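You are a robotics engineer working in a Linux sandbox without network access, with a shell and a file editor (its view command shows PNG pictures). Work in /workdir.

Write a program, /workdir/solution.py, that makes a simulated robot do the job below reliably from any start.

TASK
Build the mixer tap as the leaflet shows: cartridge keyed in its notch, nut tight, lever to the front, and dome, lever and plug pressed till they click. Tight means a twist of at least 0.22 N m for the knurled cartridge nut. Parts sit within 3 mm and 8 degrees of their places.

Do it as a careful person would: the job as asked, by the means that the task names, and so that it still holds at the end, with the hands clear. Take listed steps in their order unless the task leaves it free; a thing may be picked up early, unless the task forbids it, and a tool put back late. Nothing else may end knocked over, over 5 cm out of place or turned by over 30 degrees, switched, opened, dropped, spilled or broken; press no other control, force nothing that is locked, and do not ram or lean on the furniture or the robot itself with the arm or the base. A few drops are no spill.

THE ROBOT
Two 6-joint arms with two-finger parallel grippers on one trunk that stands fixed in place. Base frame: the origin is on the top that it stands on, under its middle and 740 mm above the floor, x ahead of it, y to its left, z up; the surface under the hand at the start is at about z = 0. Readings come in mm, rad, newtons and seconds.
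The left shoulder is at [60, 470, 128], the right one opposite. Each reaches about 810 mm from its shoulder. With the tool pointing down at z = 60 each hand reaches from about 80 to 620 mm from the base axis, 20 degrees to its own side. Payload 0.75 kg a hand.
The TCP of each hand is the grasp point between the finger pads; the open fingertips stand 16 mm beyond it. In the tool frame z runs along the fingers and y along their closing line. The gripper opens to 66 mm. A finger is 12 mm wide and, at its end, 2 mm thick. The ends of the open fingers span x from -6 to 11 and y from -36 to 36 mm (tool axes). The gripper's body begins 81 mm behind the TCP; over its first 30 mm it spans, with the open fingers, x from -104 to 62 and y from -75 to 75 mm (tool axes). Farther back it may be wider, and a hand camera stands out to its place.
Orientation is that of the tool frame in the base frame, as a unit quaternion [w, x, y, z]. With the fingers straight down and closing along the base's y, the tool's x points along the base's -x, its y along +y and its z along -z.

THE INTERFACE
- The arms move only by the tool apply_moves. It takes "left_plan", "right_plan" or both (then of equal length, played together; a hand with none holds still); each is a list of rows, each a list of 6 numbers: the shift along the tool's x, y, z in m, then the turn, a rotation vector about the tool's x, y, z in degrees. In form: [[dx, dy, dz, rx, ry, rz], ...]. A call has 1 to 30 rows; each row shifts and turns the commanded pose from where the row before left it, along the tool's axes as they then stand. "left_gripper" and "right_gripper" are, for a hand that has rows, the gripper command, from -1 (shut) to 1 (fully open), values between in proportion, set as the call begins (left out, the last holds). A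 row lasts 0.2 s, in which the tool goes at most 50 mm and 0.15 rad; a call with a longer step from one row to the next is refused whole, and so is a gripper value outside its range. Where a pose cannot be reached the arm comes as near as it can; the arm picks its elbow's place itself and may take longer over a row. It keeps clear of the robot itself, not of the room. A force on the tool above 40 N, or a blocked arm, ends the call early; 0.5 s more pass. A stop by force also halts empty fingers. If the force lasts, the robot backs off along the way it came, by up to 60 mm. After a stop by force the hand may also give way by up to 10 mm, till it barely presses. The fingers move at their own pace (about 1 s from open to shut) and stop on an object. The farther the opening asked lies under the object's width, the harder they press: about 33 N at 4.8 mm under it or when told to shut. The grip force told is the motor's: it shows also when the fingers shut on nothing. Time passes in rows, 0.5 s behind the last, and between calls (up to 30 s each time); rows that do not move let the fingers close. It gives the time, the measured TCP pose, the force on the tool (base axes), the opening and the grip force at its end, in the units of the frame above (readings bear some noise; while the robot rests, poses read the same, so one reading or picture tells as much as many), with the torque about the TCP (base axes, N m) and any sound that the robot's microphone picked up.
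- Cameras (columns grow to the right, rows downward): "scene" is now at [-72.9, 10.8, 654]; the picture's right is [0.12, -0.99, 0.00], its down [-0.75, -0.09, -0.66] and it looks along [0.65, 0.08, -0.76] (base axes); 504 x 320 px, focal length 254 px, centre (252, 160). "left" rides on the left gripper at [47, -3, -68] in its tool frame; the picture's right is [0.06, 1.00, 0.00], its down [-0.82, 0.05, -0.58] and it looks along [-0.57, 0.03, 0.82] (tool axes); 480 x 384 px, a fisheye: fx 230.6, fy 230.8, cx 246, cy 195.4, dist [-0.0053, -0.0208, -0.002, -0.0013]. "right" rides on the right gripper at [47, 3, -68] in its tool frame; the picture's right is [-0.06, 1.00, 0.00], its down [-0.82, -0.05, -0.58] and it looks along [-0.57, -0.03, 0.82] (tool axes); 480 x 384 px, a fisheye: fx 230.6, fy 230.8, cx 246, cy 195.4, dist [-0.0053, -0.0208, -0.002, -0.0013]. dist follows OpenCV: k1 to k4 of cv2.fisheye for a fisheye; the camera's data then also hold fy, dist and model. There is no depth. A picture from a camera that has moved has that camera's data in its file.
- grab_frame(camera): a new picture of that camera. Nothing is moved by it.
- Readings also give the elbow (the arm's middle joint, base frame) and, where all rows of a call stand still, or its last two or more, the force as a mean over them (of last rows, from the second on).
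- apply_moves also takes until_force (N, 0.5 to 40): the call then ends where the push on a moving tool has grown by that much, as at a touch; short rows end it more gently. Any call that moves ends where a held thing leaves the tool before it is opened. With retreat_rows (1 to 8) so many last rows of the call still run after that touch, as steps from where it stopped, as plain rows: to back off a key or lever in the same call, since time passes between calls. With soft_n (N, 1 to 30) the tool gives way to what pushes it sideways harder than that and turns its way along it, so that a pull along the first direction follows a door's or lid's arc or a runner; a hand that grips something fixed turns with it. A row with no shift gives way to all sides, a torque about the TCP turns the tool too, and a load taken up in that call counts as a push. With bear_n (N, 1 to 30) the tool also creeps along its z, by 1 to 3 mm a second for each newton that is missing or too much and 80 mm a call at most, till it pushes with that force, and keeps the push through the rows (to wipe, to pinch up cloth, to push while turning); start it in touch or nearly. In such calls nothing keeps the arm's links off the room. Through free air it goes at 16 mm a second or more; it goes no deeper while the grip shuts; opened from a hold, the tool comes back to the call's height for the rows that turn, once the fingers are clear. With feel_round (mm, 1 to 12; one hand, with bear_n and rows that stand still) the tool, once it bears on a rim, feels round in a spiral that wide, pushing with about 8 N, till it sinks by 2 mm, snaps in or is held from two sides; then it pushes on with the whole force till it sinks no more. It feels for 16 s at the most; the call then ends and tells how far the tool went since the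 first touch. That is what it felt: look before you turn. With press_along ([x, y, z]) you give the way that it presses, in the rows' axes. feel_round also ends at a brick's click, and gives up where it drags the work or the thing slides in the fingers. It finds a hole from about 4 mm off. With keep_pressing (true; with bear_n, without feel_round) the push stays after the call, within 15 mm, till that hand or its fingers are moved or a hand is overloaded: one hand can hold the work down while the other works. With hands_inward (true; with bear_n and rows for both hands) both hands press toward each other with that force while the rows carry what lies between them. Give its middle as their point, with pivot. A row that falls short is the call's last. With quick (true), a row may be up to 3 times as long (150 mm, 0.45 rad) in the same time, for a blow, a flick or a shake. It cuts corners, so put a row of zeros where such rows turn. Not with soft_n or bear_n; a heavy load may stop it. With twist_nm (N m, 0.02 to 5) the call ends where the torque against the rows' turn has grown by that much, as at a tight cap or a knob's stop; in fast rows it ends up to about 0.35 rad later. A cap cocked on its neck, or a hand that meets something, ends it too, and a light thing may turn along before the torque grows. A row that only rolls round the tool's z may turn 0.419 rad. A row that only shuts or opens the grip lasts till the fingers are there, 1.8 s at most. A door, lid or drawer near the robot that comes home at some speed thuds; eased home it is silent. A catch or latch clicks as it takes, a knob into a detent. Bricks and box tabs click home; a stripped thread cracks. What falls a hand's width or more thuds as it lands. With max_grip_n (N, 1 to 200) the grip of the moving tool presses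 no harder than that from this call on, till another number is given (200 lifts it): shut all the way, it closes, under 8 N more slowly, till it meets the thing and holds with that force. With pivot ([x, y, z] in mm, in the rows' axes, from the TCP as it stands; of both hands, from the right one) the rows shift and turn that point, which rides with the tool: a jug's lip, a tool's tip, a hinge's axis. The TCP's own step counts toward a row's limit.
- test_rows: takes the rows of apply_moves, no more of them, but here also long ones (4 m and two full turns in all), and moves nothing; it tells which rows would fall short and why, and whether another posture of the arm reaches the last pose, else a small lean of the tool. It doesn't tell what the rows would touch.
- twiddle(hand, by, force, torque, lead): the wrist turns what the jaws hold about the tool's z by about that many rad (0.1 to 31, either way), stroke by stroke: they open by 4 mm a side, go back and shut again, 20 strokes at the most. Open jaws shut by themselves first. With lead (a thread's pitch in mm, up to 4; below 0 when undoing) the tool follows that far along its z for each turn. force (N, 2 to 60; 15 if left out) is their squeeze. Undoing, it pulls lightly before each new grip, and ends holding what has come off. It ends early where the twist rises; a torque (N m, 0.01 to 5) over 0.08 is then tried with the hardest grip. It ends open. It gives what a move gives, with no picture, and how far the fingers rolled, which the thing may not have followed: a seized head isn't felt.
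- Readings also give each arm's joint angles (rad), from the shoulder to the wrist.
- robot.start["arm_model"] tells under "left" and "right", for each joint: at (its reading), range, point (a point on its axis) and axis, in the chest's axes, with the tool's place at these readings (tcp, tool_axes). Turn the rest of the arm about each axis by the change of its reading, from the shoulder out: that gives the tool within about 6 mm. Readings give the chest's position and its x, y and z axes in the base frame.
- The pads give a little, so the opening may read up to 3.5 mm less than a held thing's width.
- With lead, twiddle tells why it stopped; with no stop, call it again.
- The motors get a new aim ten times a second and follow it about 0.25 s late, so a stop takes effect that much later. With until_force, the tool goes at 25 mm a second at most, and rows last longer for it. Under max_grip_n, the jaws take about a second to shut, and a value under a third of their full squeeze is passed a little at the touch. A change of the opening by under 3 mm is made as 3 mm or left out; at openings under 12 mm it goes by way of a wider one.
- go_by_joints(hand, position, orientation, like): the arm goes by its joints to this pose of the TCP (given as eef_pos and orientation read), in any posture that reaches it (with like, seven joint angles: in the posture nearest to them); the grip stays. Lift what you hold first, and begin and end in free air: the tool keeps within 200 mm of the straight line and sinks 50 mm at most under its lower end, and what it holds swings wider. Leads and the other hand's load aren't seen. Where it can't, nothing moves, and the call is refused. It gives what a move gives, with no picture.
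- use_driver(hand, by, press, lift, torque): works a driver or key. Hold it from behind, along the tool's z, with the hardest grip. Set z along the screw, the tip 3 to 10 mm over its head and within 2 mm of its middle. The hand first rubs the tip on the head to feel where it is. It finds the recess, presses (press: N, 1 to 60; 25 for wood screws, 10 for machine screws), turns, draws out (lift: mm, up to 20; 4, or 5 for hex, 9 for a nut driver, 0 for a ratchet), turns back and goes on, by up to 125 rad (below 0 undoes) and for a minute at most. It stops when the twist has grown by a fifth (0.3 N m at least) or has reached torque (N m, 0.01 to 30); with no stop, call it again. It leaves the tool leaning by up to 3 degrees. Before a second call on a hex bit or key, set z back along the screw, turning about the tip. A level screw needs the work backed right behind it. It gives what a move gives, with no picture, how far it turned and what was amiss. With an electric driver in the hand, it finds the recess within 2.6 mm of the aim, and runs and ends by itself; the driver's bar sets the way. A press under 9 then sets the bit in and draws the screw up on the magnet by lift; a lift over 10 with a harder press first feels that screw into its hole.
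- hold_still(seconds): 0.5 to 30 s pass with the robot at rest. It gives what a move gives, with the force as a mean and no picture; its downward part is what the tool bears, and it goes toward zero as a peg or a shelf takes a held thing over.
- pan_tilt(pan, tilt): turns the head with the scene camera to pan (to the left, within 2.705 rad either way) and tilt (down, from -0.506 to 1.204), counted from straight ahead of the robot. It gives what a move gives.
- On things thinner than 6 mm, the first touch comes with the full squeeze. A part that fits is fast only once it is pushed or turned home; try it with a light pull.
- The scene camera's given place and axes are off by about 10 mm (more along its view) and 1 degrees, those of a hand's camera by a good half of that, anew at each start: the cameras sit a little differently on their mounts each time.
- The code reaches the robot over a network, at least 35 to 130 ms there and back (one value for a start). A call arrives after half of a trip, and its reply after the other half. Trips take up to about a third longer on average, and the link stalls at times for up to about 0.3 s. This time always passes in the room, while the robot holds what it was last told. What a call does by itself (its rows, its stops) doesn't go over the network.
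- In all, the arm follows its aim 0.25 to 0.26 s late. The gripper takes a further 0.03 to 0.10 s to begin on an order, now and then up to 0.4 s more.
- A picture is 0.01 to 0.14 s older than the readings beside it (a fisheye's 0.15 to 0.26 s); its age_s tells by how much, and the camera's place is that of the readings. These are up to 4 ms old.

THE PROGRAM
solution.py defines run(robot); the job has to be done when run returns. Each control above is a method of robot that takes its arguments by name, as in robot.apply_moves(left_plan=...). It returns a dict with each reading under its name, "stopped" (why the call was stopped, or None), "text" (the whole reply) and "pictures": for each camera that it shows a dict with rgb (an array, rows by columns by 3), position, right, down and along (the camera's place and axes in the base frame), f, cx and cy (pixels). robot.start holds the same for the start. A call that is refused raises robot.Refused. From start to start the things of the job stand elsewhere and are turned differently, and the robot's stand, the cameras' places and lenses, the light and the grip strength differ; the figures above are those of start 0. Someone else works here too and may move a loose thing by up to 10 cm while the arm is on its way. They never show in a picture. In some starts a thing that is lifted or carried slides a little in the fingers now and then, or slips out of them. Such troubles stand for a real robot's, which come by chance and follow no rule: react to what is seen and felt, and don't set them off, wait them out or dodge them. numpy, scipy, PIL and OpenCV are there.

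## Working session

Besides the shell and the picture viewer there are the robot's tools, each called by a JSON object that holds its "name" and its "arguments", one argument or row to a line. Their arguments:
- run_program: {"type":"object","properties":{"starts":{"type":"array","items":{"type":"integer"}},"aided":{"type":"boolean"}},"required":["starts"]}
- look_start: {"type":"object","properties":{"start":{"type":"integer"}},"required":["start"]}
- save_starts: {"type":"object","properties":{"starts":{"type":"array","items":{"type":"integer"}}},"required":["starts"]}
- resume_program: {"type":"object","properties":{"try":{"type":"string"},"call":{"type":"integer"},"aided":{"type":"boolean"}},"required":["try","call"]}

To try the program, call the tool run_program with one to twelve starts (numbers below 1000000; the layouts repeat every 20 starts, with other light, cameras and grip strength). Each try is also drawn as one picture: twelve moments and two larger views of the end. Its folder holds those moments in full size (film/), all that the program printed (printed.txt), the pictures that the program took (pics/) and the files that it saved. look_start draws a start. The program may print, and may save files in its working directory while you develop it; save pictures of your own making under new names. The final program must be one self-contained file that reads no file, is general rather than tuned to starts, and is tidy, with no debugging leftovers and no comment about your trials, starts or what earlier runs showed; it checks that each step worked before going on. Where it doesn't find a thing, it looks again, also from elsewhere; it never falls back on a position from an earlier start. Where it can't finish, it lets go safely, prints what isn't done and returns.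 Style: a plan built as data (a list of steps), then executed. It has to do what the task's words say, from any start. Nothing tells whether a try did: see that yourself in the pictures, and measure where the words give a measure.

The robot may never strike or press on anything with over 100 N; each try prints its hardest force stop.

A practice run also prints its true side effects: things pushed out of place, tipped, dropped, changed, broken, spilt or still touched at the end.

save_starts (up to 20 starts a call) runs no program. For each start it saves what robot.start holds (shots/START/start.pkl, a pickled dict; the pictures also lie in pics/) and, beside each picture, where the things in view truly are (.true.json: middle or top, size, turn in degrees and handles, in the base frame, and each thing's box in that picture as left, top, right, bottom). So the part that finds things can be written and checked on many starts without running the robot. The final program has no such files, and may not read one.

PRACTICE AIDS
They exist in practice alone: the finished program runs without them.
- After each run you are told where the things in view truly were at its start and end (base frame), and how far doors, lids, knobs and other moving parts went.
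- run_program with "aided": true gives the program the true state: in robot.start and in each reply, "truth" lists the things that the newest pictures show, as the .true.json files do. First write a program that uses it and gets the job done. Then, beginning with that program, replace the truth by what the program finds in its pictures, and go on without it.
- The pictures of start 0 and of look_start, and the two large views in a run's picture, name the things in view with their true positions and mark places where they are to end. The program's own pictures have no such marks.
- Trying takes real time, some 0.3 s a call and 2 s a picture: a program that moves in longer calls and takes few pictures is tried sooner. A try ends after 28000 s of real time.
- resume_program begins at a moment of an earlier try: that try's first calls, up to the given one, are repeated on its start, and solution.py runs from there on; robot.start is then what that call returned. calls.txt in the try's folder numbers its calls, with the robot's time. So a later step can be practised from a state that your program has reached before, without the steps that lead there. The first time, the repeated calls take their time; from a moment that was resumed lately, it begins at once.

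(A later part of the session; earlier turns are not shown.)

```bash
cd /workdir; cat src/a_geom.py src/b_view.py src/d_parts.py
```

```text
from collections import namedtuple
from contextlib import suppress
from itertools import product
from operator import itemgetter

import cv2
import numpy as np

UP = np.array([0.0, 0.0, 1.0])
BY_SCORE = itemgetter(0)


class Trouble(Exception):
    """A step did not work out as planned."""


class Stuck(Trouble):
    """A part is on the tap but does not go home."""


# ------------------------------------------------------------------ geometry
# Poses are 4 x 4 matrices in mm. Unless said otherwise they are given in the board
# frame: origin on the table under the tap body, x to the back, y to the left, z up.

def unit(v):
    return v / (np.linalg.norm(v, axis=-1, keepdims=True) + 1e-12)


def wrap(degrees):
    return (degrees + 180) % 360 - 180


def rotation(degrees):
    return cv2.Rodrigues(np.radians(np.asarray(degrees, float)))[0]


def rotation_vector(R):
    skew = np.array([R[2, 1] - R[1, 2], R[0, 2] - R[2, 0], R[1, 0] - R[0, 1]]) / 2
    sine, cosine = np.linalg.norm(skew), (np.trace(R) - 1) / 2
    if cosine < -0.99:
        return np.degrees(cv2.Rodrigues(np.ascontiguousarray(R))[0].ravel())
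    return unit(skew) * np.degrees(np.arctan2(sine, cosine))


def pose(place=(0, 0, 0), turn=(0, 0, 0)):
    T = np.eye(4)
    T[:3, :3] = turn if np.ndim(turn) == 2 else rotation(turn)
    T[:3, 3] = place
    return T


def upright(x, y, z, yaw=0.0):
    return pose((x, y, z), (0, 0, yaw))


def hand_pose(place, yaw, lean):
    """Fingers down and leaning towards yaw, the way that the hand's camera looks."""
    return pose(place, rotation((0, 0, yaw)) @ rotation((0, -lean, 0)) @ np.diag([-1.0, 1, -1]))


def inverse(T):
    return pose(-T[:3, :3].T @ T[:3, 3], T[:3, :3].T)


def carry(T, points):
    """Points moved by a pose, or by each of an array of poses."""
    shift = T[:3, 3] if T.ndim == 2 else T[:, None, :3, 3]
    return np.asarray(points, float) @ np.swapaxes(T[..., :3, :3], -1, -2) + shift


def nudged(T, step):
    """T shifted by step[:3] (mm) and turned about its own origin by step[3:] (degrees)."""
    return pose(T[:3, 3] + step[:3], rotation(step[3:]) @ T[:3, :3])


def raised(T, height):
    return pose(T[:3, 3] + UP * height, T[:3, :3])


def drawn_back(tool, distance):
    """The tool moved upwards as far as it can without a shift along its closing line."""
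    return pose(tool[:3, 3] + distance * unit(UP - tool[:3, 1] * tool[2, 1]), tool[:3, :3])


def angle_between(a, b):
    return np.degrees(np.arccos(np.clip(a @ b, -1, 1)))


def turned_towards(a, b, degrees):
    """The rotation that turns the direction a that far towards b."""
    return rotation(unit(np.cross(a, b) + [1e-9, 0, 0]) * degrees)


def difference(A, B):
    """The step that nudges B into A."""
    return np.r_[A[:3, 3] - B[:3, 3], rotation_vector(A[:3, :3] @ B[:3, :3].T)]


def yaw_of(T):
    return np.degrees(np.arctan2(T[1, 0], T[0, 0]))


def tilt_of(T):
    return angle_between(T[:3, 2], UP)


def heading(degrees):
    a = np.radians(degrees)
    return np.stack([np.cos(a), np.sin(a), 0 * a], -1)


def grid(*axes):
    return np.stack(np.meshgrid(*axes, indexing="ij"), -1).reshape(-1, len(axes))


def span(half, step):
    return np.arange(-(half // step), half // step + 1) * step


def slopes(function, size):
    """Value and Jacobian at zero of a function of a vector."""
    value = function(np.zeros(size))
    return value, np.stack([function(1e-3 * e) - value for e in np.eye(size)], -1) / 1e-3


# ------------------------------------------------------------------ outlines
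# An outline is an array of edge samples. Each row holds a point, the edge's direction,
# the direction across the edge, and how the colour changes in that direction.

LIGHTER = np.full(3, 0.58)
WARMER = np.array([1.06, 0.0, -1.06])
REDDER = np.array([1.2, -1.2, 0.0])
BESIDE_WHITE = np.array([0.2, -0.4, -1.0])
PLAINER = np.array([-0.4, 0.3, 1.1])
DARKER, COOLER, CHANGED = -LIGHTER, -WARMER, np.zeros(3)


def line(a, b, across, change, count):
    a, b = np.array(a, float), np.array(b, float)
    points = a + (b - a) * ((np.arange(count) + 0.5) / count)[:, None]
    return np.hstack([points, np.tile(np.r_[unit(b - a), across, change], (count, 1))])


def circle(radius, z, change, count, start=0.0, end=360.0):
    out = heading(start + (end - start) * (np.arange(count) + 0.5) / count)
    return np.hstack([radius * out + z * UP, np.cross(UP, out), out, np.tile(change, (count, 1))])


def sides(radius, low, high, change, count, eye):
    """The two edges of an upright cylinder as seen from eye."""
    towards = np.degrees(np.arctan2(eye[1], eye[0]))
    half = np.degrees(np.arccos(min(radius / (np.hypot(*eye[:2]) + 1e-9), 1)))
    return np.vstack([line(radius * out + low * UP, radius * out + high * UP, out, change, count)
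                      for out in heading(np.array([towards - half, towards + half]))])


def placed(T, outline):
    """An outline moved by a pose, or by each of an array of poses."""
    points, turn = carry(T, outline[:, :3]), np.swapaxes(T[..., :3, :3], -1, -2)
    return np.concatenate([points, outline[:, 3:6] @ turn, outline[:, 6:9] @ turn, outline[:, 9:] + 0 * points], -1)


def drum(radius, low, high):
    """Corner points of a cylinder."""
    rim = radius * heading(np.arange(0.0, 360, 15))
    return np.vstack([rim + low * UP, rim + high * UP])


# ------------------------------------------------------------------ pictures

def pick(image, pixels):
    """Image values at an array of pixel places; zero outside the image."""
    flat = pixels.reshape(-1, 2).astype(np.float32)
    count = len(flat)
    flat = np.vstack([flat, np.zeros((1024 - count % 1024, 2), np.float32)]).reshape(-1, 1024, 2)
    values = cv2.remap(image, flat, None, cv2.INTER_LINEAR)
    return values.reshape(-1, *image.shape[2:])[:count].reshape(pixels.shape[:-1] + image.shape[2:])


def response(step, change):
    """How strongly colour steps go the way that an outline expects."""
    return np.where(np.any(change, -1), (step * change).sum(-1), 0.6 * np.linalg.norm(step, axis=-1))


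class View:
    """A picture, its lens, the camera's pose and the pixels that nothing hides."""

    def __init__(self, picture):
        self.rgb = cv2.GaussianBlur(np.asarray(picture["rgb"], np.float32), (0, 0), 0.6)
        self.focal = np.array([picture["f"], picture.get("fy", picture["f"])])
        self.centre = np.array([picture["cx"], picture["cy"]]) - 0.5
        self.fisheye = picture.get("dist")
        axes = np.array([picture["right"], picture["down"], picture["along"]]).T
        left, _, right = np.linalg.svd(axes)
        self.camera = pose(picture["position"], left @ right)
        self.blurred, self.grains = {}, {}
        self.white, self.registered = self.rgb.mean((0, 1)) + 4, False
        rows, columns = np.indices(self.rgb.shape[:2])
        self.clear = np.zeros(rows.shape, np.float32)
        self.clear[3:-3, 3:-3] = 1
        if self.fisheye is not None:
            self.clear[np.hypot(columns - self.centre[0], rows - self.centre[1]) > self.focal[0]] = 0

    def pixels(self, points):
        """Pixel places of points that are given in the camera's frame."""
        off_axis = np.hypot(points[..., 0], points[..., 1]) + 1e-9
        angle = np.minimum(np.arctan2(off_axis, points[..., 2]), 1.5)
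        if self.fisheye is None:
            radius = np.tan(angle)
        else:
            radius = angle * np.polyval([*self.fisheye[::-1], 1], angle * angle)
        return points[..., :2] * (radius / off_axis)[..., None] * self.focal + self.centre

    def seen(self, points):
        return self.pixels(carry(inverse(self.camera), points))

    def without(self, solids):
        """The mask of clear pixels, less those that the given convex solids cover."""
        clear = self.clear.copy()
        for corners in solids:
            ahead = carry(inverse(self.camera), corners)
            ahead = ahead[ahead[:, 2] > 0]
            if len(ahead) > 2:
                cv2.fillConvexPoly(clear, cv2.convexHull(self.pixels(ahead).round().astype(np.int32)), 0)
        return clear

    def balance(self, points, clear):
        """Take the usual colour at these points as the measure of all colours."""
        places = self.seen(points)
        places = places[pick(clear, places) > 0.99]
        if len(places):
            self.white = np.median(pick(self.rgb, places), 0) + 4

    def tinted(self, colours, tint):
        """Which colours lie within the bounds tint."""
        shades = np.log((colours + 4) / self.white) @ [[1 / 3, 1, -0.5], [1 / 3, 0, 1], [1 / 3, -1, -0.5]]
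        return ((shades > np.min(tint, 1)) & (shades < np.max(tint, 1))).all(-1)

    def project(self, outline):
        """Pixel places and outward normals of an outline given in the camera's frame."""
        points = outline[..., :3]
        places = self.pixels(points)
        along = unit(self.pixels(points + 0.1 * outline[..., 3:6]) - places)
        normals = np.stack([along[..., 1], -along[..., 0]], -1)
        across = self.pixels(points + 0.1 * outline[..., 6:9]) - places
        return places, normals * np.sign((normals * across).sum(-1, keepdims=True))

    def match(self, outline, reach, clear):
        """For each sample: the best edge within reach pixels, its normal, whether there is
        one, and whether the sample is in sight."""
        places, normals = self.project(outline)
        offsets = span(reach + 2.5, 0.5)
        colours = pick(self.rgb, places[:, None] + offsets[:, None] * normals[:, None])
        steps, offsets = colours[:, 4:] - colours[:, :-4], offsets[2:-2]
        strength = response(steps, outline[:, None, 9:])
        peaks = (strength >= np.roll(strength, 1, 1)) & (strength > np.roll(strength, -1, 1))
        peaks &= (np.abs(offsets) <= reach + 0.5) & (strength > 9)
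        best = (peaks * np.minimum(strength, 70) * np.exp(-(offsets / reach) ** 2)).argmax(1)
        # Colour is blurrier than brightness, so the whole step tells the edge's exact place.
        size = np.linalg.norm(steps, axis=-1)
        near = np.abs(offsets - offsets[best][:, None]) <= 1
        top, rows = np.clip((size * near).argmax(1), 1, len(offsets) - 2), np.arange(len(best))
        before, at, after = size[rows, top - 1], size[rows, top], size[rows, top + 1]
        fine = np.clip((before - after) / np.minimum(before - 2 * at + after, -1e-6), -1, 1) / 4
        edges = places + (offsets[top] + fine)[:, None] * normals
        in_sight = pick(clear, places) > 0.99
        return edges, normals, peaks.any(1) & in_sight & (pick(clear, edges) > 0.99), in_sight

    def rate(self, outlines, blur, clear):
        """Edge support, from 0 to 1, for each of many outlines given in the camera's frame."""
        places, normals = self.project(outlines)
        if blur not in self.blurred:
            self.blurred[blur] = cv2.GaussianBlur(self.rgb, (0, 0), blur)
        soft = self.blurred[blur]
        steps = pick(soft, places + blur * normals) - pick(soft, places - blur * normals)
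        weights = pick(clear, places)
        support = np.clip(response(steps, outlines[..., 9:]) / 25, -0.3, 1)
        return (support * weights).sum(-1) / (weights.sum(-1) + 0.2 * weights.shape[-1] + 1)

    def grain(self, blur):
        """For each pixel, a vector at twice the angle across the edges within blur pixels.
        It is 1 long at a clear edge and cancels out in clutter."""
        blur = 2 ** (round(2 * np.log2(max(blur, 1))) / 2)
        if blur not in self.grains:
            doubled = ((cv2.Sobel(self.rgb, -1, 1, 0) + 1j * cv2.Sobel(self.rgb, -1, 0, 1)) ** 2).sum(-1)
            doubled *= self.clear / (np.abs(doubled) + 40 ** 2)
            field = blur * cv2.GaussianBlur(np.dstack([doubled.real, doubled.imag]), (0, 0), blur)
            self.grains[blur] = field / np.maximum(np.linalg.norm(field, axis=-1, keepdims=True), 1)
        return self.grains[blur]


Fit = namedtuple("Fit", "values spread hits share")


def fit_edges(sights, spread, reaches, start=None, noise=1.0):
    """Find the parameters that lay outlines on the edges in pictures.

    A sight is a view, its mask of clear pixels, and a function from the parameters to an
    outline in its camera's frame. The parameters lie around zero with covariance spread."""
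    prior = np.linalg.inv(spread)
    values = np.zeros(len(spread)) if start is None else np.array(start, float)
    for reach in reaches:
        matches = [view.match(outline_at(values), reach, clear) for view, clear, outline_at in sights]
        edges, normals, found, in_sight = map(np.concatenate, zip(*matches))

        def misses(step):
            places = [view.pixels(outline_at(values + step)[:, :3]) for view, _, outline_at in sights]
            return ((np.vstack(places) - edges) * normals).sum(1)

        miss, slope = slopes(misses, len(values))
        for _ in range(4):
            weights = found / (1 + (3 * miss / reach) ** 2) / (noise * max(1, reach / 3)) ** 2
            information = slope.T @ (slope * weights[:, None]) + prior
            step = -np.linalg.solve(information, slope.T @ (weights * miss) + prior @ values)
            values, miss = values + step, miss + slope @ step
    hits = (found * np.exp(-miss ** 2)).sum()
    return Fit(values, np.linalg.inv(information), hits, hits / max(in_sight.sum(), 1))


# ------------------------------------------------------------------ the board and the parts

BOARD_TOP, PLATE_TOP, BODY_TOP, BODY_RADIUS = 12.0, 24.0, 124.0, 21.0


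def ground_at(points, margin=1):
    """The height of the plate, the board or the table under points."""
    x, y, _ = points.T
    return np.select([np.maximum(abs(x) - 55, abs(y) - 65) < margin, np.maximum(abs(x - 55) - 130, abs(y) - 290) < margin],
                     [PLATE_TOP, BOARD_TOP], 0)


def headroom(points, margin=1):
    return (points[:, 2] - ground_at(points, margin)).min()


def board_outline(eye):
    """Edges of the board, the body's base plate and its white stripe, as seen from eye."""
    edges = []
    for x, way in ((-74.1, -1), (184.0, 1)):
        z = 0 if way * (eye[0] - x) > 0 else BOARD_TOP
        edges.append(line([x, -286, z], [x, 286, z], [way, 0, 0], COOLER, 70))
    for way in (1, -1):
        z = 0 if way * eye[1] > 290 else BOARD_TOP
        edges.append(line([-72, way * 289.2, z], [182, way * 289.2, z], [0, way, 0], COOLER, 30))
        z = BOARD_TOP if way * eye[1] > 65 else PLATE_TOP
        edges.append(line([-22, way * 64.2, z], [22, way * 64.2, z], [0, way, 0], WARMER, 12))
        edges.append(line([-53.5, way * 50.2, PLATE_TOP], [-49, way * 50.2, PLATE_TOP], [0, way, 0], DARKER, 3))
    z = BOARD_TOP if eye[0] > 55 else PLATE_TOP
    edges.append(line([54.7, -33, z], [54.7, 33, z], [1, 0, 0], WARMER, 16))
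    edges.append(line([-48.45, -48, PLATE_TOP], [-48.45, 48, PLATE_TOP], [1, 0, 0], DARKER, 24))
    if eye[0] < -55:
        edges.append(line([-54.2, -48, PLATE_TOP], [-54.2, 48, PLATE_TOP], [-1, 0, 0], DARKER, 24))
    return np.vstack(edges)


def find_board(view):
    """The board frame's pose in the base frame, from the scene camera, or None."""
    to_camera = inverse(view.camera)
    outline = board_outline(np.array([-300.0, 0, 600]))
    best = []
    for yaw in span(30, 3):
        turned = placed(to_camera @ upright(0, 0, 0, yaw), outline[::3])
        shifts = grid(np.arange(130.0, 480, 10), span(250, 10), [0])
        support = view.rate(turned + np.pad(shifts @ to_camera[:3, :3].T, ((0, 0), (0, 9)))[:, None], 2, view.clear)
        best.append((support.max(), upright(*shifts[support.argmax()], yaw)))
    fits = []
    for _, guess in sorted(best, key=BY_SCORE, reverse=True)[:3]:
        fit = fit_edges([(view, view.clear, lambda step: placed(to_camera @ nudged(guess, step), outline))],
                        np.diag([20.0, 20, 15, 1, 1, 5]) ** 2, (6, 4, 3, 2))
        fits.append((fit.share, nudged(guess, fit.values)))
    share, board = max(fits, key=BY_SCORE)
    if share < 0.45:
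        return None
    eye = view.camera[:3, 3]
    return upright(*(eye + (board[:3, 3] - eye) * eye[2] / (eye[2] - board[2, 3])), yaw_of(board))
```

```bash
cd /workdir; cat src/c_arm.py
```

```text
# ------------------------------------------------------------------ the arms

JOINTS = [0, 1, 3, 4, 5, 6]
OPEN = 66.0
SAFE_RANGES = [(0.6, 3.1), (-1.5, 1.5), (0.27, 2.2)]  # of the elbow and the wrist's first two joints
# How far (rad) a joint trails its command: by friction, and for each metre of the hand's
# lever about it by friction under load and by sag.
FRICTION = np.array([2.4, 6.3, 5.8, 2.8, 3.8, 2.8]) / 1000
LOAD_FRICTION = np.array([0.0, 26, 0, 0, 0, 0]) / 1000
SAG = np.array([0.0, 44, 21, 42, 25, 0]) / 1000
MOST_DRIFT = np.array([5.0, 5, 9, 1.5, 1.5, 1.5])
STIFFNESS = np.array([150.0, 190, 370, 55, 140, 20])  # N m per rad
# Outline of a finger as its camera sees it, in the tool frame with the hand shut.
FINGER = np.array([[-20.0, 5.2, -36.1], [-1.3, -0.1, 14.9], [8.55, 0.35, 16.1], [15.5, 18.05, -21.1]])
FINGER_ROOT = np.array([[25.0, 20, -30], [30, 45, -35], [30, 120, -40], [20, 120, -100],
                        [-45, 60, -110], [-38, 9, -85]])
# Scatter of the errors of an arm: joint zeros, its stand, the camera's mount, and the rest.
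ARM_ERRORS = np.r_[1.5, 1.5, 1.5, 3, 3, 3, 15, 15, 2, [0.8] * 3, [0.3] * 3, [0.35] * 3, [0.12] * 3]


def finger_points(points, width):
    return [(points + [0, width / 2, 0]) * [1, side, 1] for side in (1, -1)]


def finger_outline(width):
    """The edges of both fingers in the tool frame."""
    edges = []
    for corners in finger_points(FINGER, width):
        for a, b, count in zip(corners, corners[1:], (24, 5, 20)):
            across = np.cross(b - a, [47, 0, -68] - a) * -np.sign(corners[0, 1])
            edges.append(line(a, b, unit(across), LIGHTER, count))
    return np.vstack(edges)


class Arm:
    """One arm: kinematics, calibration against the board, and friction-aware moves."""

    def __init__(self, robot, side):
        self.robot, self.side = robot, side
        model, chest = robot.start["arm_model"][side], np.array(robot.start["chest position"])
        self.rest = np.array(model["at"])[JOINTS]
        self.limits = np.array(model["range"])[JOINTS] + [0.08, -0.08]
        self.limits[2:5] = np.clip(self.limits[2:5], *np.transpose(SAFE_RANGES)[..., None])
        self.pivots = np.array(model["point"])[JOINTS] + chest
        self.axes = unit(np.array(model["axis"])[JOINTS])
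        left, _, right = np.linalg.svd(np.array(model["tool_axes"]).T)
        self.tool_at_rest = pose(model["tcp"] + chest, left @ right)
        self.from_base = np.eye(4)
        self.errors, self.spread = np.zeros(len(ARM_ERRORS)), np.diag(ARM_ERRORS ** 2)
        self.snaps, self.load, self.lost = 0, None, False
        self.read(robot.start)
        self.mount = inverse(self.chain(self.joints)[0]) @ View(robot.start["pictures"][side]).camera
        self.command = self.joints.copy()
        self.drift, self.drive, self.last_look = np.zeros(6), np.zeros(6), None

    # -- kinematics

    def chain(self, joints):
        """The tool's pose in the base frame by the motors, and its Jacobian (mm, degrees)."""
        T, pivots, axes = np.eye(4), [], []
        for pivot, axis, angle in zip(self.pivots, self.axes, joints - self.rest):
            pivots.append(carry(T, pivot))
            axes.append(T[:3, :3] @ axis)
            turn = rotation(axis * np.degrees(angle))
            T = T @ pose(pivot - turn @ pivot, turn)
        T, axes = T @ self.tool_at_rest, np.array(axes)
        return T, np.vstack([np.cross(axes, T[:3, 3] - pivots).T, np.degrees(axes).T])

    def tool(self, joints=None, errors=None):
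        """Where the tool truly is."""
        joints = self.joints if joints is None else joints
        errors = self.errors if errors is None else errors
        T = self.from_base @ self.chain(joints + np.radians(errors[:6]))[0]
        return nudged(T, errors[15:] + np.r_[errors[6:9], 0, 0, 0])

    def camera(self, errors=None):
        errors = self.errors if errors is None else errors
        return self.tool(errors=errors) @ nudged(self.mount, errors[9:15])

    def solve(self, target, roll=None):
        """Joint readings that bring the tool to target, or None. The elbow is up; the
        wrist's roll is the one nearest to roll."""
        shifted = nudged(target, -self.errors[15:] - np.r_[self.errors[6:9], 0, 0, 0])
        goal = inverse(self.from_base) @ shifted
        shoulder, elbow, wrist = self.pivots[[1, 2, 4]]
        centre = carry(goal, carry(inverse(self.tool_at_rest), wrist))
        upper, fore, distance = np.linalg.norm([elbow - shoulder, wrist - elbow, centre - shoulder], axis=1)
        if not abs(upper - fore) + 50 < distance < upper + fore - 2:
            return None

        def angle(axis, a, b):
            a, b = a - axis * (a @ axis), b - axis * (b @ axis)
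            return np.arctan2(np.cross(a, b) @ axis, a @ b)

        def turn(joint, by):
            return rotation(self.axes[joint] * np.degrees(by))

        bend = np.arccos((distance ** 2 - upper ** 2 - fore ** 2) / (2 * upper * fore))
        step = np.zeros(6)
        step[0] = angle(self.axes[0], wrist - shoulder, centre - shoulder)
        step[2] = bend - angle(self.axes[2], elbow - shoulder, wrist - elbow)
        folded = elbow - shoulder + turn(2, step[2]) @ (wrist - elbow)
        step[1] = angle(self.axes[1], folded, turn(0, -step[0]) @ (centre - shoulder))
        rest = (turn(0, step[0]) @ turn(1, step[1]) @ turn(2, step[2])).T @ goal[:3, :3] \
            @ self.tool_at_rest[:3, :3].T
        pointing = rest @ self.axes[5]
        step[3] = angle(self.axes[3], self.axes[5], pointing)
        step[4] = angle(self.axes[4], self.axes[5], turn(3, -step[3]) @ pointing)
        step[5] = angle(self.axes[5], self.axes[4], turn(4, -step[4]) @ turn(3, -step[3]) @ rest @ self.axes[4])
        joints = self.rest + step
        T, slope = self.chain(joints)
        joints += np.linalg.solve(slope, difference(goal, T)) - np.radians(self.errors[:6])
        joints[5] = np.radians(wrap(np.degrees(joints[5] - (roll or 0)))) + (roll or 0)
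        return joints if self.leeway(joints) > 0 else None

    def leeway(self, joints):
        return min(*(joints - self.limits[:, 0]), *(self.limits[:, 1] - joints))

    def reaches(self, *targets):
        """Whether the tool gets to these poses with some leeway."""
        return all(joints is not None and self.leeway(joints) > 0.05 for joints in map(self.solve, targets))

    # -- readings

    def read(self, reply):
        """Take in a reply. The tool's place is read more finely than the joints are."""
        joints = np.array(reply[self.side + "_joint angles"])[JOINTS]
        T, slope = self.chain(joints)
        slope, miss = slope[:3], reply[self.side + "_eef_pos"] - T[:3, 3]
        self.joints = joints + np.linalg.solve(slope.T @ slope + 200 ** 2 * np.eye(6), slope.T @ miss)
        self.width = reply[self.side + "_width"]
        force = reply.get(self.side + "_mean force", reply[self.side + "_ft_force"])
        self.force = self.from_base[:3, :3] @ force
        self.listen(reply)
        self.reply = reply

    def listen(self, reply):
        self.snaps += any(line.startswith("heard") and "snap" in line for line in reply["text"].splitlines())

    # -- moving

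    def play(self, commands, rests=0, **options):
        """Send the motors through a list of joint commands. Tells whether all were played."""
        rows, ends = [], []
        for goal in commands:
            start = ends[-1] if ends else self.command
            speeds = np.array([self.chain(joints)[1] @ (goal - start) for joints in np.linspace(start, goal, 5)])
            shift, turn = np.linalg.norm(speeds.reshape(-1, 2, 3), axis=-1).max(0)
            count = int(max(shift / 34, turn / 7.3, np.abs(goal - start).max() / 0.125)) + 1
            for joints in np.linspace(start, goal, count + 1)[1:]:
                before = self.chain(ends[-1] if ends else self.command)[0]
                row = inverse(before) @ self.chain(joints)[0]
                rows.append([*(row[:3, 3] / 1000), *rotation_vector(row[:3, :3])])
                ends.append(joints)
        rows += [[0.0] * 6] * rests
        ends += [ends[-1] if ends else self.command] * rests
        for first in range(0, len(rows), 30):
            batch = [[float(v) for v in row] for row in rows[first:first + 30]]
            self.read(self.robot.apply_moves(**{self.side + "_plan": batch}, **options))
            if self.reply["stopped"] or "measured one" in self.reply["text"]:
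                self.command = self.joints.copy()
                if self.load is not None and "left the tool" in self.reply["text"]:
                    self.lost = True
                    raise Trouble(f"the {self.load.name} has slipped out of the hand")
                return False
            self.command = ends[first + len(batch) - 1]
        return True

    def command_for(self, joints, motion):
        """The command under which the arm, moving that way, comes to rest at joints."""
        slope = self.chain(joints)[1]
        lever = slope[2] / 1000
        self.drive = np.clip(motion / 0.0012 + 0.7 * self.drive * (LOAD_FRICTION > 0), -1, 1)
        friction = self.drive * (FRICTION + LOAD_FRICTION * np.abs(lever))
        return joints + friction + SAG * lever + np.linalg.solve(slope, self.drift)

    def spare_shoulder(self, joints):
        """The shoulder is imprecise when it reverses: let the others make up for a small step."""
        step = joints[1] - self.joints[1]
        if abs(step) > 0.006 or step * self.drive[1] > 0:
            return joints
        slope = self.chain(joints)[1] * np.array([[1, 1, 1, 0.5, 0.5, 0.5]]).T
        others = np.linalg.lstsq(np.delete(slope, 1, 1), slope[:, 1] * step, rcond=None)[0]
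        return joints + np.insert(others, 1, -step)

    def follow(self, path, free=True, **options):
        """Move through a list of joint readings. In free air, what is missed at the end
        corrects the next commands."""
        if len(path) == 1:
            path = [self.spare_shoulder(path[0])]
        goal, commands = self.chain(path[-1])[0], []
        self.drift *= 0.4 + 0.6 * np.exp(-np.linalg.norm(goal[:3, 3] - self.chain(self.joints)[0][:3, 3]) / 60)
        for before, joints in zip([self.joints, *path], path):
            motion = joints - before
            if np.abs(motion).max() > (0.15 if commands else 0.03):
                commands.append(self.command_for(before + 0.2 * motion, motion))
            commands.append(self.command_for(joints, motion))
        if not self.play(commands, rests=1, **options):
            return False
        if free:
            miss = difference(goal, self.chain(self.joints)[0])
            self.drift = np.clip(self.drift + 0.7 * miss, -MOST_DRIFT, MOST_DRIFT)
        return True

    def line_to(self, target):
        """Joint readings along the straight way to target."""
        start, path = self.tool(), [self.joints]
        step = difference(target, start)
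        count = int(max(np.linalg.norm(step[:3]) / 20, np.linalg.norm(step[3:]) / 6)) + 1
        for k in range(count):
            joints = self.solve(nudged(start, step * (k + 1) / count), path[-1][5])
            if joints is not None:
                path.append(joints)
        if joints is None:
            raise Trouble("a pose is out of reach")
        return path[1:]

    def go(self, target, within=None, **options):
        """Move straight to target; with within, correct till the tool is that near (mm)."""
        for _ in range(5):
            if not self.follow(self.line_to(target), **options):
                return False
            miss = difference(target, self.tool())
            if within is None or np.linalg.norm(miss * [1, 1, 0.7, 0.7, 0.7, 0.3]) < within:
                break
        return True

    def push(self, target, force, point):
        """Head for target while pushing straight down through point with force (N)."""
        joints = self.line_to(target)[-1]
        T, slope = self.chain(joints)
        lever = self.from_base[:3, :3].T @ (point - target[:3, 3])
        sinking = -(slope[2] + np.cross(np.radians(slope[3:]).T, lever)[:, 2]) / 1000
        goal = self.command_for(joints, joints - self.joints) + force * sinking / STIFFNESS
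        return self.play(np.linspace(self.command, goal, 3)[1:], rests=2)

    def anchor(self):
        """Rows are steps from the commanded pose, which a stop leaves unknown: set it anew."""
        self.drift, self.drive = np.zeros(6), np.zeros(6)
        self.command = self.command_for(self.joints, np.zeros(6))
        T = self.chain(self.command)[0]
        turn = np.radians(rotation_vector(T[:3, :3]))
        half = np.linalg.norm(turn) / 2
        self.read(self.robot.go_by_joints(
            hand=self.side, position=T[:3, 3].tolist(), like=list(self.reply[self.side + "_joint angles"]),
            orientation=np.r_[np.cos(half), np.sin(half) * unit(turn)].tolist()))

    def set_grip(self, width, **options):
        self.play([], rests=1, **{self.side + "_gripper": float(np.clip(2 * width / OPEN - 1, -1, 1))}, **options)

    # -- seeing

    def snap(self):
        """A picture from the hand's camera with the fingers masked out."""
        reply = self.robot.grab_frame(camera=self.side)
        self.listen(reply)
        view = View(reply["pictures"][self.side])
        view.camera = self.camera()
        to_camera = inverse(nudged(self.mount, self.errors[9:15]))
        for corners in finger_points(np.vstack([FINGER, FINGER_ROOT]), self.width):
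            border = np.linspace(corners, np.roll(corners, -1, 0), 12, axis=1).reshape(-1, 3)
            border = [view.pixels(carry(to_camera, border)).round().astype(np.int32)]
            cv2.fillPoly(view.clear, border, 0)
            cv2.polylines(view.clear, border, True, 0, 5)
        return view

    def find_mount(self, pictures):
        """Find the camera's true place on the hand from (picture, opening) pairs."""
        spread, total = np.diag([5.0, 5, 5, 0.5, 0.5, 0.5]) ** 2, np.zeros(6)
        for number, (picture, width) in enumerate(pictures):
            view, fingers = View(picture), finger_outline(width)

            def outline_at(step):
                return placed(inverse(nudged(self.mount, total + step)), fingers)

            start = np.zeros(6)
            if number == 0:
                shifts = grid(*[span(16, 1.6)] * 3)
                points = outline_at(start)[:, :3] - (shifts @ self.mount[:3, :3])[:, None]
                places, normals = view.pixels(points), view.project(outline_at(start))[1]
                dark = cv2.GaussianBlur((view.rgb.mean(2) < 75).astype(np.float32), (0, 0), 2)
                contrast = pick(dark, places - 3 * normals) - pick(dark, places + 3 * normals)
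                start[:3] = shifts[contrast.mean(1).argmax()]
            fit = fit_edges([(view, view.clear, outline_at)], spread, (6, 4, 3, 2, 2), start, noise=0.4)
            if fit.share < 0.5:
                raise Trouble(f"the {self.side} camera does not see its fingers")
            total, spread = total + fit.values, fit.spread
        self.mount = nudged(self.mount, total)

    def register(self, view, outline, solids):
        """Fit the camera's pose to an outline of known things and learn the arm's errors."""
        here = self.tool()
        if self.last_look is not None:
            keep = np.exp(-np.linalg.norm(difference(here, self.last_look) * [1, 1, 1, 3, 3, 2]) / 150)
            fade = np.r_[np.ones(15), np.full(6, keep)]
            self.errors = self.errors * fade
            self.spread = self.spread * np.outer(fade, fade) + np.diag((1 - fade ** 2 * 0.97 ** (fade < 1)) * ARM_ERRORS ** 2)
        expected = view.camera = self.camera()
        _, slope = slopes(lambda step: difference(self.camera(self.errors + step), expected), len(self.errors))
        spread = slope @ self.spread @ slope.T

        def outline_at(step):
            return placed(inverse(nudged(expected, step)), outline)

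        start = np.zeros(6)
        if self.last_look is None:
            turns = np.pad(grid(*[span(10, 1.7)] * 3), ((0, 0), (3, 0)))
            support = view.rate(np.array([outline_at(turn)[::2] for turn in turns]), 4, view.clear)
            fits = [fit_edges([(view, view.clear, outline_at)], spread, (16, 12, 8, 6, 4, 3, 2), turns[k])
                    for k in np.argsort(-support)[:12]]
            start = max(fits, key=lambda fit: fit.hits).values
            view.camera = nudged(expected, start)
        doubt = np.sqrt(np.trace(spread[:3, :3]) + 12 * np.trace(spread[3:, 3:]))
        reaches = (8, 6, 4, 3, 2, 2) if doubt > 3 else (4, 3, 2, 2)
        fit = fit_edges([(view, view.without(solids), outline_at)], spread, reaches, start, noise=1.5)
        if fit.share < 0.35 or fit.hits < (60 if self.last_look is None else 12):
            view.camera = expected
            return False
        gain = self.spread @ slope.T @ np.linalg.inv(spread)
        self.errors = self.errors + gain @ fit.values
        self.spread = self.spread - gain @ (spread - fit.spread) @ gain.T
        self.last_look, view.camera = here, self.camera()
        view.fit_info = fit  #dev
        return True
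```

```bash
cd /workdir; cat src/e_kinds.py; cat dev/off.py
```

```text
# A part's frame has its origin under the middle of its hub, z up, and x towards its key,
# tube or handle. A bar runs between two (x, z) points; width and height are halves.
Bar = namedtuple("Bar", "start end width height square")


class Shape:
    """A part's form: a profile of (radius, height) corners, listed anticlockwise and turned
    about z, and bars in the plane y = 0. change tells how colour changes at its contour;
    the profile's sides whose numbers are in tinted have the colour tint; droop is how far it
    tips towards its front when it stands on the ground."""

    def __init__(self, profile, change, tint, tinted, bars=(), droop=0):
        self.profile, self.change, self.tint, self.bars = np.array(profile, float), change, tint, bars
        self.radius, self.height = self.profile.max(0)
        self.middle, self.pace = UP * self.height / 2, max(self.radius, self.height / 2, 15) / 6
        self.flips = [np.eye(4), pose(2 * self.middle, (180, 0, 0))][:1 + (len(profile) == 4)]
        self.round = all(bar.end[0] < 1.5 * self.radius for bar in bars)
        self.down = rotation((0, -droop, 0)) @ -UP
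        self.safe_tilt = (0.55 if self.round else 0.4) * np.degrees(np.arctan2(self.profile[1, 0], 0.55 * self.height))
        self.filled = np.zeros((440, 200), np.uint8)
        cv2.fillPoly(self.filled, [np.round(4 * self.profile + [0, 20]).astype(np.int32)], 1)
        self.filled = cv2.erode(self.filled, np.ones((3, 3)))
        following = np.roll(self.profile, -1, 0)
        normals = unit((following - self.profile) @ [[0, -1], [1, 0]])
        self.rims, self.faces, self.walls = [], [], []
        for side, (corner, end) in enumerate(zip(self.profile, following)):
            before, after = normals[side - 1], normals[side]
            around = heading(np.arange(0.0, 360, 10 if corner[0] > 15 else 15))
            if corner[0] > 0 and before @ after < 0.97:
                self.rims += [[r * out + z * UP for r, z in (corner, before, after)] for out in around]
            if side in tinted:
                self.faces += [[r * out + z * UP for r, z in ((corner + end) / 2, after)] for out in around[::2]]
            if after[0] > 0.99 and end[1] - corner[1] > 4:
                self.walls.append(((corner[0] + end[0]) / 2, corner[1] + 1, end[1] - 1))
        self.rims, self.faces = np.array(self.rims), np.array(self.faces)
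        corners = cv2.convexHull(np.float32([*profile, (0, 0), (0, self.height)]))[:, 0]
        self.hulls = [np.vstack([radius * heading(np.arange(0.0, 360, 15)) + z * UP for radius, z in corners if radius])]
        for bar in bars:
            a, b, axes = self.bar_frame(bar)
            section = heading(np.arange(0.0, 360, 45))[:, :2] @ axes * 1.1
            ends = np.linspace(a, b, int(abs(b[0] - a[0]) / 16) + 2)
            self.hulls += [np.vstack([first + section, second + section]) for first, second in zip(ends, ends[1:])]

    @staticmethod
    def bar_frame(bar):
        a, b = (np.array([x, 0.0, z]) for x, z in (bar.start, bar.end))
        return a, b, np.array([[0, bar.width, 0], bar.height * unit(np.cross(b - a, [0, 1, 0]))])

    def bar_gap(self, points):
        """How far points stay from the bars."""
        gap = np.inf
        for bar in self.bars:
            a, b, _ = self.bar_frame(bar)
            along = np.clip((points - a) @ (b - a) / ((b - a) @ (b - a)), 0, 1)
            gap = min(gap, np.linalg.norm(points - a - np.outer(along, b - a), axis=1).min() - bar.width)
        return gap

    def holds(self, points, bars=True):
        """Which points lie within the part."""
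        rows = np.clip(4 * points[..., 2] + 20.5, 0, 439).astype(int)
        inside = self.filled[rows, np.minimum(4 * np.hypot(points[..., 0], points[..., 1]) + 0.5, 199).astype(int)] > 0
        for bar in self.bars if bars else ():
            a, b, axes = self.bar_frame(bar)
            local = (points - a) @ np.linalg.inv(np.vstack([b - a, axes]))
            inside |= (np.abs(local[..., 0] - 0.5) < 0.5) & ((local[..., 1:] ** 2).sum(-1) < 0.85)
        return inside

    def in_sight(self, points, eye, bars=True):
        """Which points the part does not hide from eye."""
        rays = points[:, None] + unit(eye - points)[:, None] * np.r_[1.5:30:1.5, 30:170:4][:, None]
        return ~self.holds(rays, bars).any(1)

    def outline(self, eye, bars=True):
        points, before, after = self.rims.transpose(1, 0, 2)
        facing = np.array([(normal * unit(eye - points)).sum(1) > 0.05 for normal in (before, after)])
        outer = (facing[0] != facing[1]) & (((before + after) * points)[:, :2].sum(1) > 0)
        edges = [np.hstack([points, unit(np.cross(UP, points)), unit(before + after),
                            np.outer(outer, self.change)])[facing.any(0)]]
        edges += [sides(radius, low, high, self.change, int(high - low) // 5 + 1, eye) for radius, low, high in self.walls]
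        for bar in self.bars if bars else ():
            a, b, axes = self.bar_frame(bar)
            across = unit(np.cross(b - a, eye - a))
            reach = (np.sign if bar.square else unit)(axes @ across) @ axes
            edges += [line(a + way * reach, b + way * reach, way * across, CHANGED, int(np.linalg.norm(b - a) / 6) + 3)
                      for way in (1, -1)]
        edges = np.vstack(edges)
        return edges[self.in_sight(edges[:, :3], eye, bars)]

    def surface(self, eye, up):
        """Points on the tinted faces that eye sees well. Chrome counts where it mirrors the ceiling."""
        points, normals = self.faces.transpose(1, 0, 2)
        towards = unit(eye - points)
        facing = (normals * towards).sum(1)
        true_colour = (2 * facing * (normals @ up) - towards @ up > 0.2) | (self.tint is not CHROME)
        return points[(facing > 0.3) & true_colour & self.in_sight(points, eye)]


# Bounds of brightness, redness and greenness, as logarithms against the board's wood.
BLACK = [(-4, -0.25), (-0.7, 0.05), (-0.15, 0.15)]
WHITE = [(-0.15, 2), (-0.6, -0.08), (-0.1, 0.1)]
CHROME = [(-0.9, 2), (-0.6, -0.1), (-0.1, 0.1)]
BLUE = [(-3, 1), (-4, -0.45), (-0.5, 0.7)]
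BRASS = [(-2, 1), (-0.1, 4), (0.06, 1.5)]
RED = [(-2, 1), (0.1, 4), (-1.5, -0.12)]
SHAPES = {
    "body": Shape([(0, 0), (21, 0), (20.8, 99.8), (17.9, 99.6), (17.9, 68), (0, 68)], CHANGED, BRASS, (1,)),
    "black ring": Shape([(22.25, 0), (28.5, 0), (28.5, 12), (22.25, 12)], LIGHTER, BLACK, (0, 1, 2)),
    "white ring": Shape([(21.9, 0), (28.4, 0), (28.4, 6), (21.9, 6)], BESIDE_WHITE, WHITE, (0, 2)),
    "spout": Shape([(21.9, 0), (28.6, 0), (28.6, 50), (21.9, 50)], CHANGED, CHROME, (0, 1, 2),
                   [Bar((30, 24.1), (146, 68.5), 10.2, 10.2, False), Bar((158.4, 53), (158.4, 85), 11.7, 11.7, False)], 20),
    "cartridge": Shape([(0, 0.3), (17, 0.3), (17, 40), (12, 40), (12, 55), (4.9, 55), (4.9, 69), (0, 69)],
                       CHANGED, BLUE, (1, 2), [Bar((18.7, 17), (18.7, 38.5), 3.3, 2.1, True)]),
    "nut": Shape([(21.5, 0), (24.45, 0), (24.7, 18.9), (12.5, 19.2), (12.5, 16), (21.5, 16)], COOLER, BRASS, (1, 2, 4)),
    "dome": Shape([(26, 0), (28.8, 0), (29.05, 36), (26, 42), (13.3, 46.1), (13.3, 40), (26, 38)], CHANGED, CHROME, (1, 3)),
    "lever": Shape([(6, 0), (20.8, 0), (20.7, 23.9), (7.4, 23.2), (7.4, 17.7), (0, 17.7), (0, 14), (6, 14)],
                   CHANGED, CHROME, (0, 1, 2), [Bar((22, 18.1), (95, 32.7), 6.8, 3.7, True)]),
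    "plug": Shape([(0, 0), (6.2, 0), (6.6, 6), (8.85, 6), (8.85, 11.8), (7, 14), (0, 14)],
                  -REDDER, RED, (0, 1, 3, 5)),
}


class Part:
    """A part of the tap and what is known of its pose."""

    def __init__(self, name, where, fitted=False):
        self.name, self.shape, self.pose, self.fitted = name, SHAPES[name], where, fitted
        self.in_hand = None

    def hulls(self, where=None):
        return [carry(self.pose if where is None else where, hull) for hull in self.shape.hulls]

    def middle(self):
        return carry(self.pose, self.shape.middle)

    def solids(self):
        """Upright cylinders that hold the part."""
        middles = [(hull.min(0) + hull.max(0))[:2] / 2 for hull in self.hulls()]
        return np.array([[*middle, 0, 0, np.linalg.norm(hull[:, :2] - middle, axis=1).max(), hull[:, 2].min(), hull[:, 2].max()]
                         for middle, hull in zip(middles, self.hulls())])


# ------------------------------------------------------------------ finding parts

# A sight is a view, the mask of its pixels to use, and the parts that may stand in the way.
Sight = namedtuple("Sight", "view clear hiders")
Find = namedtuple("Find", "merit pose share hits")
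JITTERS = np.random.default_rng(0).normal(size=(120, 6))


def eye_for(view, T):
    return carry(inverse(T), view.camera[:3, 3])


def unhidden(sight, T, samples):
    """The samples, given in the frame T, that no other part hides."""
    for part in sight.hiders:
        points = carry(inverse(part.pose) @ T, samples[:, :3])
        samples = samples[part.shape.in_sight(points, eye_for(sight.view, part.pose))]
    return samples


def refit(sights, shape, guess, spread, reaches=(4, 3, 2, 2), start=None, bars=True):
    """Fit a part's outline to pictures, near a guess. Gives its pose and the fit."""
    first = guess if start is None else nudged(guess, start)

    def prepared(sight):
        outline = unhidden(sight, first, shape.outline(eye_for(sight.view, first), bars))
        to_camera = inverse(sight.view.camera)
        return sight.view, sight.clear, lambda step: placed(to_camera @ nudged(guess, step), outline)

    fit = fit_edges([prepared(sight) for sight in sights], spread, reaches, start)
    return nudged(guess, fit.values), fit


def tint_share(sights, shape, poses):
    """For each of some neighbouring poses: the share of the part's faces that has its colour."""
    middle, right, seen = poses[len(poses) // 2], np.full(len(poses), 1.0), 2.0
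    for sight in sights:
        faces = unhidden(sight, middle, shape.surface(eye_for(sight.view, middle), middle[2, :3]))
        places = sight.view.seen(carry(poses, faces))
        in_sight = pick(sight.clear, places) > 0.99
        tinted = sight.view.tinted(pick(sight.view.rgb, places), shape.tint) & in_sight
        right, seen = right + tinted.sum(1), seen + in_sight.sum(1) + 0.1 * len(faces)
    return right / seen


def support(sights, shape, poses, blur=2, bars=True):
    """For each of some neighbouring poses: how well the pictures' edges bear it out."""
    middle, total = poses[len(poses) // 2], 0
    for sight in sights:
        outline = unhidden(sight, middle, shape.outline(eye_for(sight.view, middle), bars))
        total += sight.view.rate(placed(inverse(sight.view.camera) @ poses, outline[::len(outline) // 70 + 1]),
                                 blur, sight.clear)
    return total / len(sights)


def shifted(T, shifts):
    return T + np.pad(shifts[:, :, None], ((0, 0), (0, 1), (3, 0)))


def best_sights(sights, place, count):
    """The nearest sights that show the space around a place."""
    around = place + drum(25, 0, 25)[::3]
    worth = [pick(clear, view.seen(around)).mean() ** 2 / np.linalg.norm(view.camera[:3, 3] - place)
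             for view, clear, _ in sights]
    return [sights[k] for k in np.argsort(worth)[::-1][:count] if worth[k] > 0.0008]


def judge(sights, shape, guess, spread, reaches=(4, 3, 2)):
    """Fit a part from a guess, and rate the outcome by the edges that it explains."""
    where, fit = refit(sights, shape, guess, spread, reaches)
    where, fit = refit(sights, shape, guess, spread, (3, 2), fit.values)
    return Find(fit.hits / (fit.hits / max(fit.share, 0.01) + 3), where, fit.share, fit.hits)


def track(sights, shape, guess, others, spread):
    """Find a part at its expected pose, or at one of some other poses close by."""
    best = judge(sights, shape, guess, spread, (7, 5, 3, 2))
    merits = support(sights, shape, others, 3)
    for _ in range(3):
        other = others[merits.argmax()]
        merits[np.abs(carry(others - other, shape.hulls[0][::6])).max((1, 2)) < 3] = -1
        find = judge(sights, shape, other, spread, (6, 4, 3, 2))
        best = find if find.merit > 1.08 * best.merit else best
    return best


def sweep(sights, shape, start, poses, slack, bars=False):
    """For each of many poses near start: how well edges within slack (mm) run along its outline."""
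    total, weights = np.zeros(len(poses)), 1.0
    for sight in sights:
        view, eye = sight.view, eye_for(sight.view, start)
        outline = unhidden(sight, start, shape.outline(eye, bars))
        outline, to_camera = outline[::len(outline) // 50 + 1], inverse(view.camera)
        x, y = view.project(placed(to_camera @ start, outline))[1].T
        places = view.pixels(carry(to_camera @ poses, outline[:, :3]).astype(np.float32))
        grain, in_sight = pick(view.grain(slack * view.focal[0] / np.linalg.norm(eye)), places), pick(sight.clear, places)
        total += ((grain[..., 0] * (x * x - y * y) + grain[..., 1] * 2 * x * y) * in_sight).sum(1)
        weights += in_sight.sum(1) + 0.2 * len(outline)
    return total / weights


def climb(sights, shape, guess, tilt):
    """A better guess close by, after its merit."""
    def moved(step):
        return pose(shape.middle + shape.pace * step[:3], step[3:] * [tilt, tilt, 0])

    for scale in (0.6, 0.45, 0.3):
        poses = guess @ np.array([moved(step) for step in scale * JITTERS]) @ pose(-shape.middle)
        merits = sweep(sights, shape, guess, poses, 0.8 * scale * shape.pace)
        guess = guess @ moved(scale * JITTERS[np.argsort(-merits)[:5]].mean(0)) @ pose(-shape.middle)
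    return merits.max() * (1 + tint_share(sights, shape, guess[None])[0]), guess


def find_bar(sights, shape, guess):
    """The guess, turned to where the pictures show the part's tube or handle."""
    turns, options = np.array([upright(0, 0, 0, yaw) for yaw in span(6, 1.5)]), []
    for start in (guess @ upright(0, 0, 0, yaw) for yaw in range(0, 360, 12)):
        merits = sweep(sights, shape, start, start @ turns, 2, bars=True)
        options.append((merits.max() - (headroom(carry(start, shape.hulls[-1])) < -35), start @ turns[merits.argmax()]))
    return max(options, key=BY_SCORE)[1]


def find_key(sights, shape, guess):
    """The guess, turned to where the pictures show the cartridge's white key, on its blue wall
    or sticking out of it, or else to a side that none of them shows."""
    turns = np.array([upright(0, 0, 0, yaw) for yaw in range(0, 360, 3)])
    keys, contrast = np.vstack(carry(turns, grid([18, 20], [-2.7, 0, 2.7], [24, 31, 38]))), 0.02 * turns[:, 0, 0]
    for view, clear, _ in sights:
        places, eye, beyond = view.seen(carry(guess, keys)), eye_for(view, guess), keys * [1.12, 1.12, 1]
        shades = (pick(view.rgb, places) + 4) / view.white
        white, blue = (shades * [1.25, 1.15, 1]).min(-1), np.log(shades[:, 2] / shades[:, 0])
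        beside = np.maximum(*(np.roll(white, way * len(keys) // len(turns)) for way in (7, -7)))
        whiter = np.where(shape.in_sight(beyond, 2 * beyond - eye, bars=False), white - beside, 0.45 - abs(blue - 0.35))
        weight = shape.in_sight(keys, eye, bars=False) * pick(clear, places)
        contrast += (np.clip(whiter, -0.1, 0.4) * weight).reshape(len(turns), -1).sum(1)
    return guess @ turns[np.argmax(sum(np.roll(contrast, by) for by in range(-2, 3)))]


def settle(sights, shape, guess, tilt):
    """Fit a part from a guess of its hub, and rate it by its edges, its colour and the ground."""
    spread, guesses = np.diag([3, 3, 3, 0.6 * tilt, 0.6 * tilt, 5]) ** 2, [guess]
    if shape.bars:
        guess = refit(sights, shape, guess, spread, (5, 4, 3, 2), bars=False)[0]
        guesses = [(find_key if shape.round else find_bar)(sights, shape, guess @ flip) for flip in shape.flips]
    find = max((judge(sights, shape, guess, spread, (5, 4, 3, 2)) for guess in guesses), key=BY_SCORE)
    afloat = np.interp(headroom(carry(find.pose, shape.hulls[0]), -3), [-10, -2], [0.3, 1])
    return find._replace(merit=find.merit * afloat * min(0.5 + tint_share(sights, shape, find.pose[None])[0], 1))


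def search(sights, shape, starts, shifts, tilt, count):
    """Up to count parts of this shape, the likeliest first. Each lies at some shift from one
    of the start poses, and within about tilt degrees of it."""
    def near(where, number):
        return best_sights(sights, carry(where, shape.middle), number)

    guesses, finds, hub = [], [], [[0, 0, 0], [0, 0, shape.height], [0, 0, 2 * shape.radius]]
    for start in starts:
        close, poses = near(start, 3), shifted(start, shifts)
        ground = ground_at(carry(start, shape.middle) + shifts, -shape.pace)
        sunk = carry(start, shape.hulls[0])[:, 2].min() + shifts[:, 2] < ground - 1.5 * shape.pace
        merits = sweep(close, shape, start, poses, 0.5 * shape.pace) - sunk
        top = np.argsort(-merits)[:12]
        merits = merits[top] * (1 + tint_share(close, shape, poses[top]))
        guesses.append((merits.max(), poses[top[merits.argmax()]]))
    guesses = [climb(near(guess, 4), shape, guess, tilt) for _, guess in sorted(guesses, key=BY_SCORE)[-8 * count:]]
    for _, guess in sorted(guesses, key=BY_SCORE, reverse=True):
        if len(finds) < count and all(np.abs(carry(find.pose - guess, hub)).max() > shape.pace for find in finds):
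            finds += [settle(close, shape, guess, tilt) for close in [near(guess, 5)] if close]
    return sorted(finds, key=BY_SCORE, reverse=True)


def search_upright(sights, shape, tiles):
    return search(sights, shape, [pose(tile) for tile in tiles], grid(span(32, 4), span(32, 4), [0]), 3, 5)


def search_tumbled(sights, shape, middle, count):
    """Parts of this shape, turned any way, whose hub's middle lies near a place."""
    turns = [rotation(tilt * axis) for tilt in np.arange(0, 181 / len(shape.flips), 15)
             for axis in heading(np.linspace(0, 360, 1 + int(23.5 * np.sin(np.radians(tilt))), endpoint=False))]
    return search(sights, shape, [pose(middle, turn) @ pose(-shape.middle) for turn in turns],
                  shape.pace * grid(span(3, 1), span(3, 1), span(4, 1)), 12, count)


def detail_at(sights, shape, places):
    """How much detail in a part's colour the pictures show around each of many places."""
    total, weights = 0.2 * np.log(0.01), 0.2
    for view, clear, _ in sights:
        edges = np.linalg.norm(cv2.morphologyEx(view.rgb, cv2.MORPH_GRADIENT, np.ones((3, 3))), axis=-1)
        tinted = cv2.morphologyEx(np.uint8(view.tinted(view.rgb, shape.tint)), cv2.MORPH_OPEN, np.ones((2, 2)))
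        detail = cv2.GaussianBlur(np.clip(edges / 30 - 0.5, 0, 1), (0, 0), 2) * cv2.dilate(tinted, np.ones((3, 3)))
        detail, in_sight = (pick(cv2.GaussianBlur(image, (0, 0), 0.6 * shape.radius), view.seen(places))
                            for image in (detail * clear, clear))
        weight = in_sight ** 2 * (200 / np.linalg.norm(places - view.camera[:3, 3], axis=1)) ** 3
        total, weights = total + weight * np.log(0.01 + detail / (in_sight + 0.1)), weights + weight
    return np.exp(total / weights)
"""offline planning on checkpoints"""
import sys; sys.path.insert(0,'/workdir/dev')
from vv import *
import exp_inject, time, core
class R:
    def log(s,*a): print(*a)
    def true(s,*a): return ''
def job(path):
    j,n,y0=pickle.load(open('/workdir/runs/'+path,'rb'));j.robot=R();j.failed_holds=[];return j
class Stop(Exception): pass
def ap(self,*a): raise Stop
core.Job0.approach=ap
```

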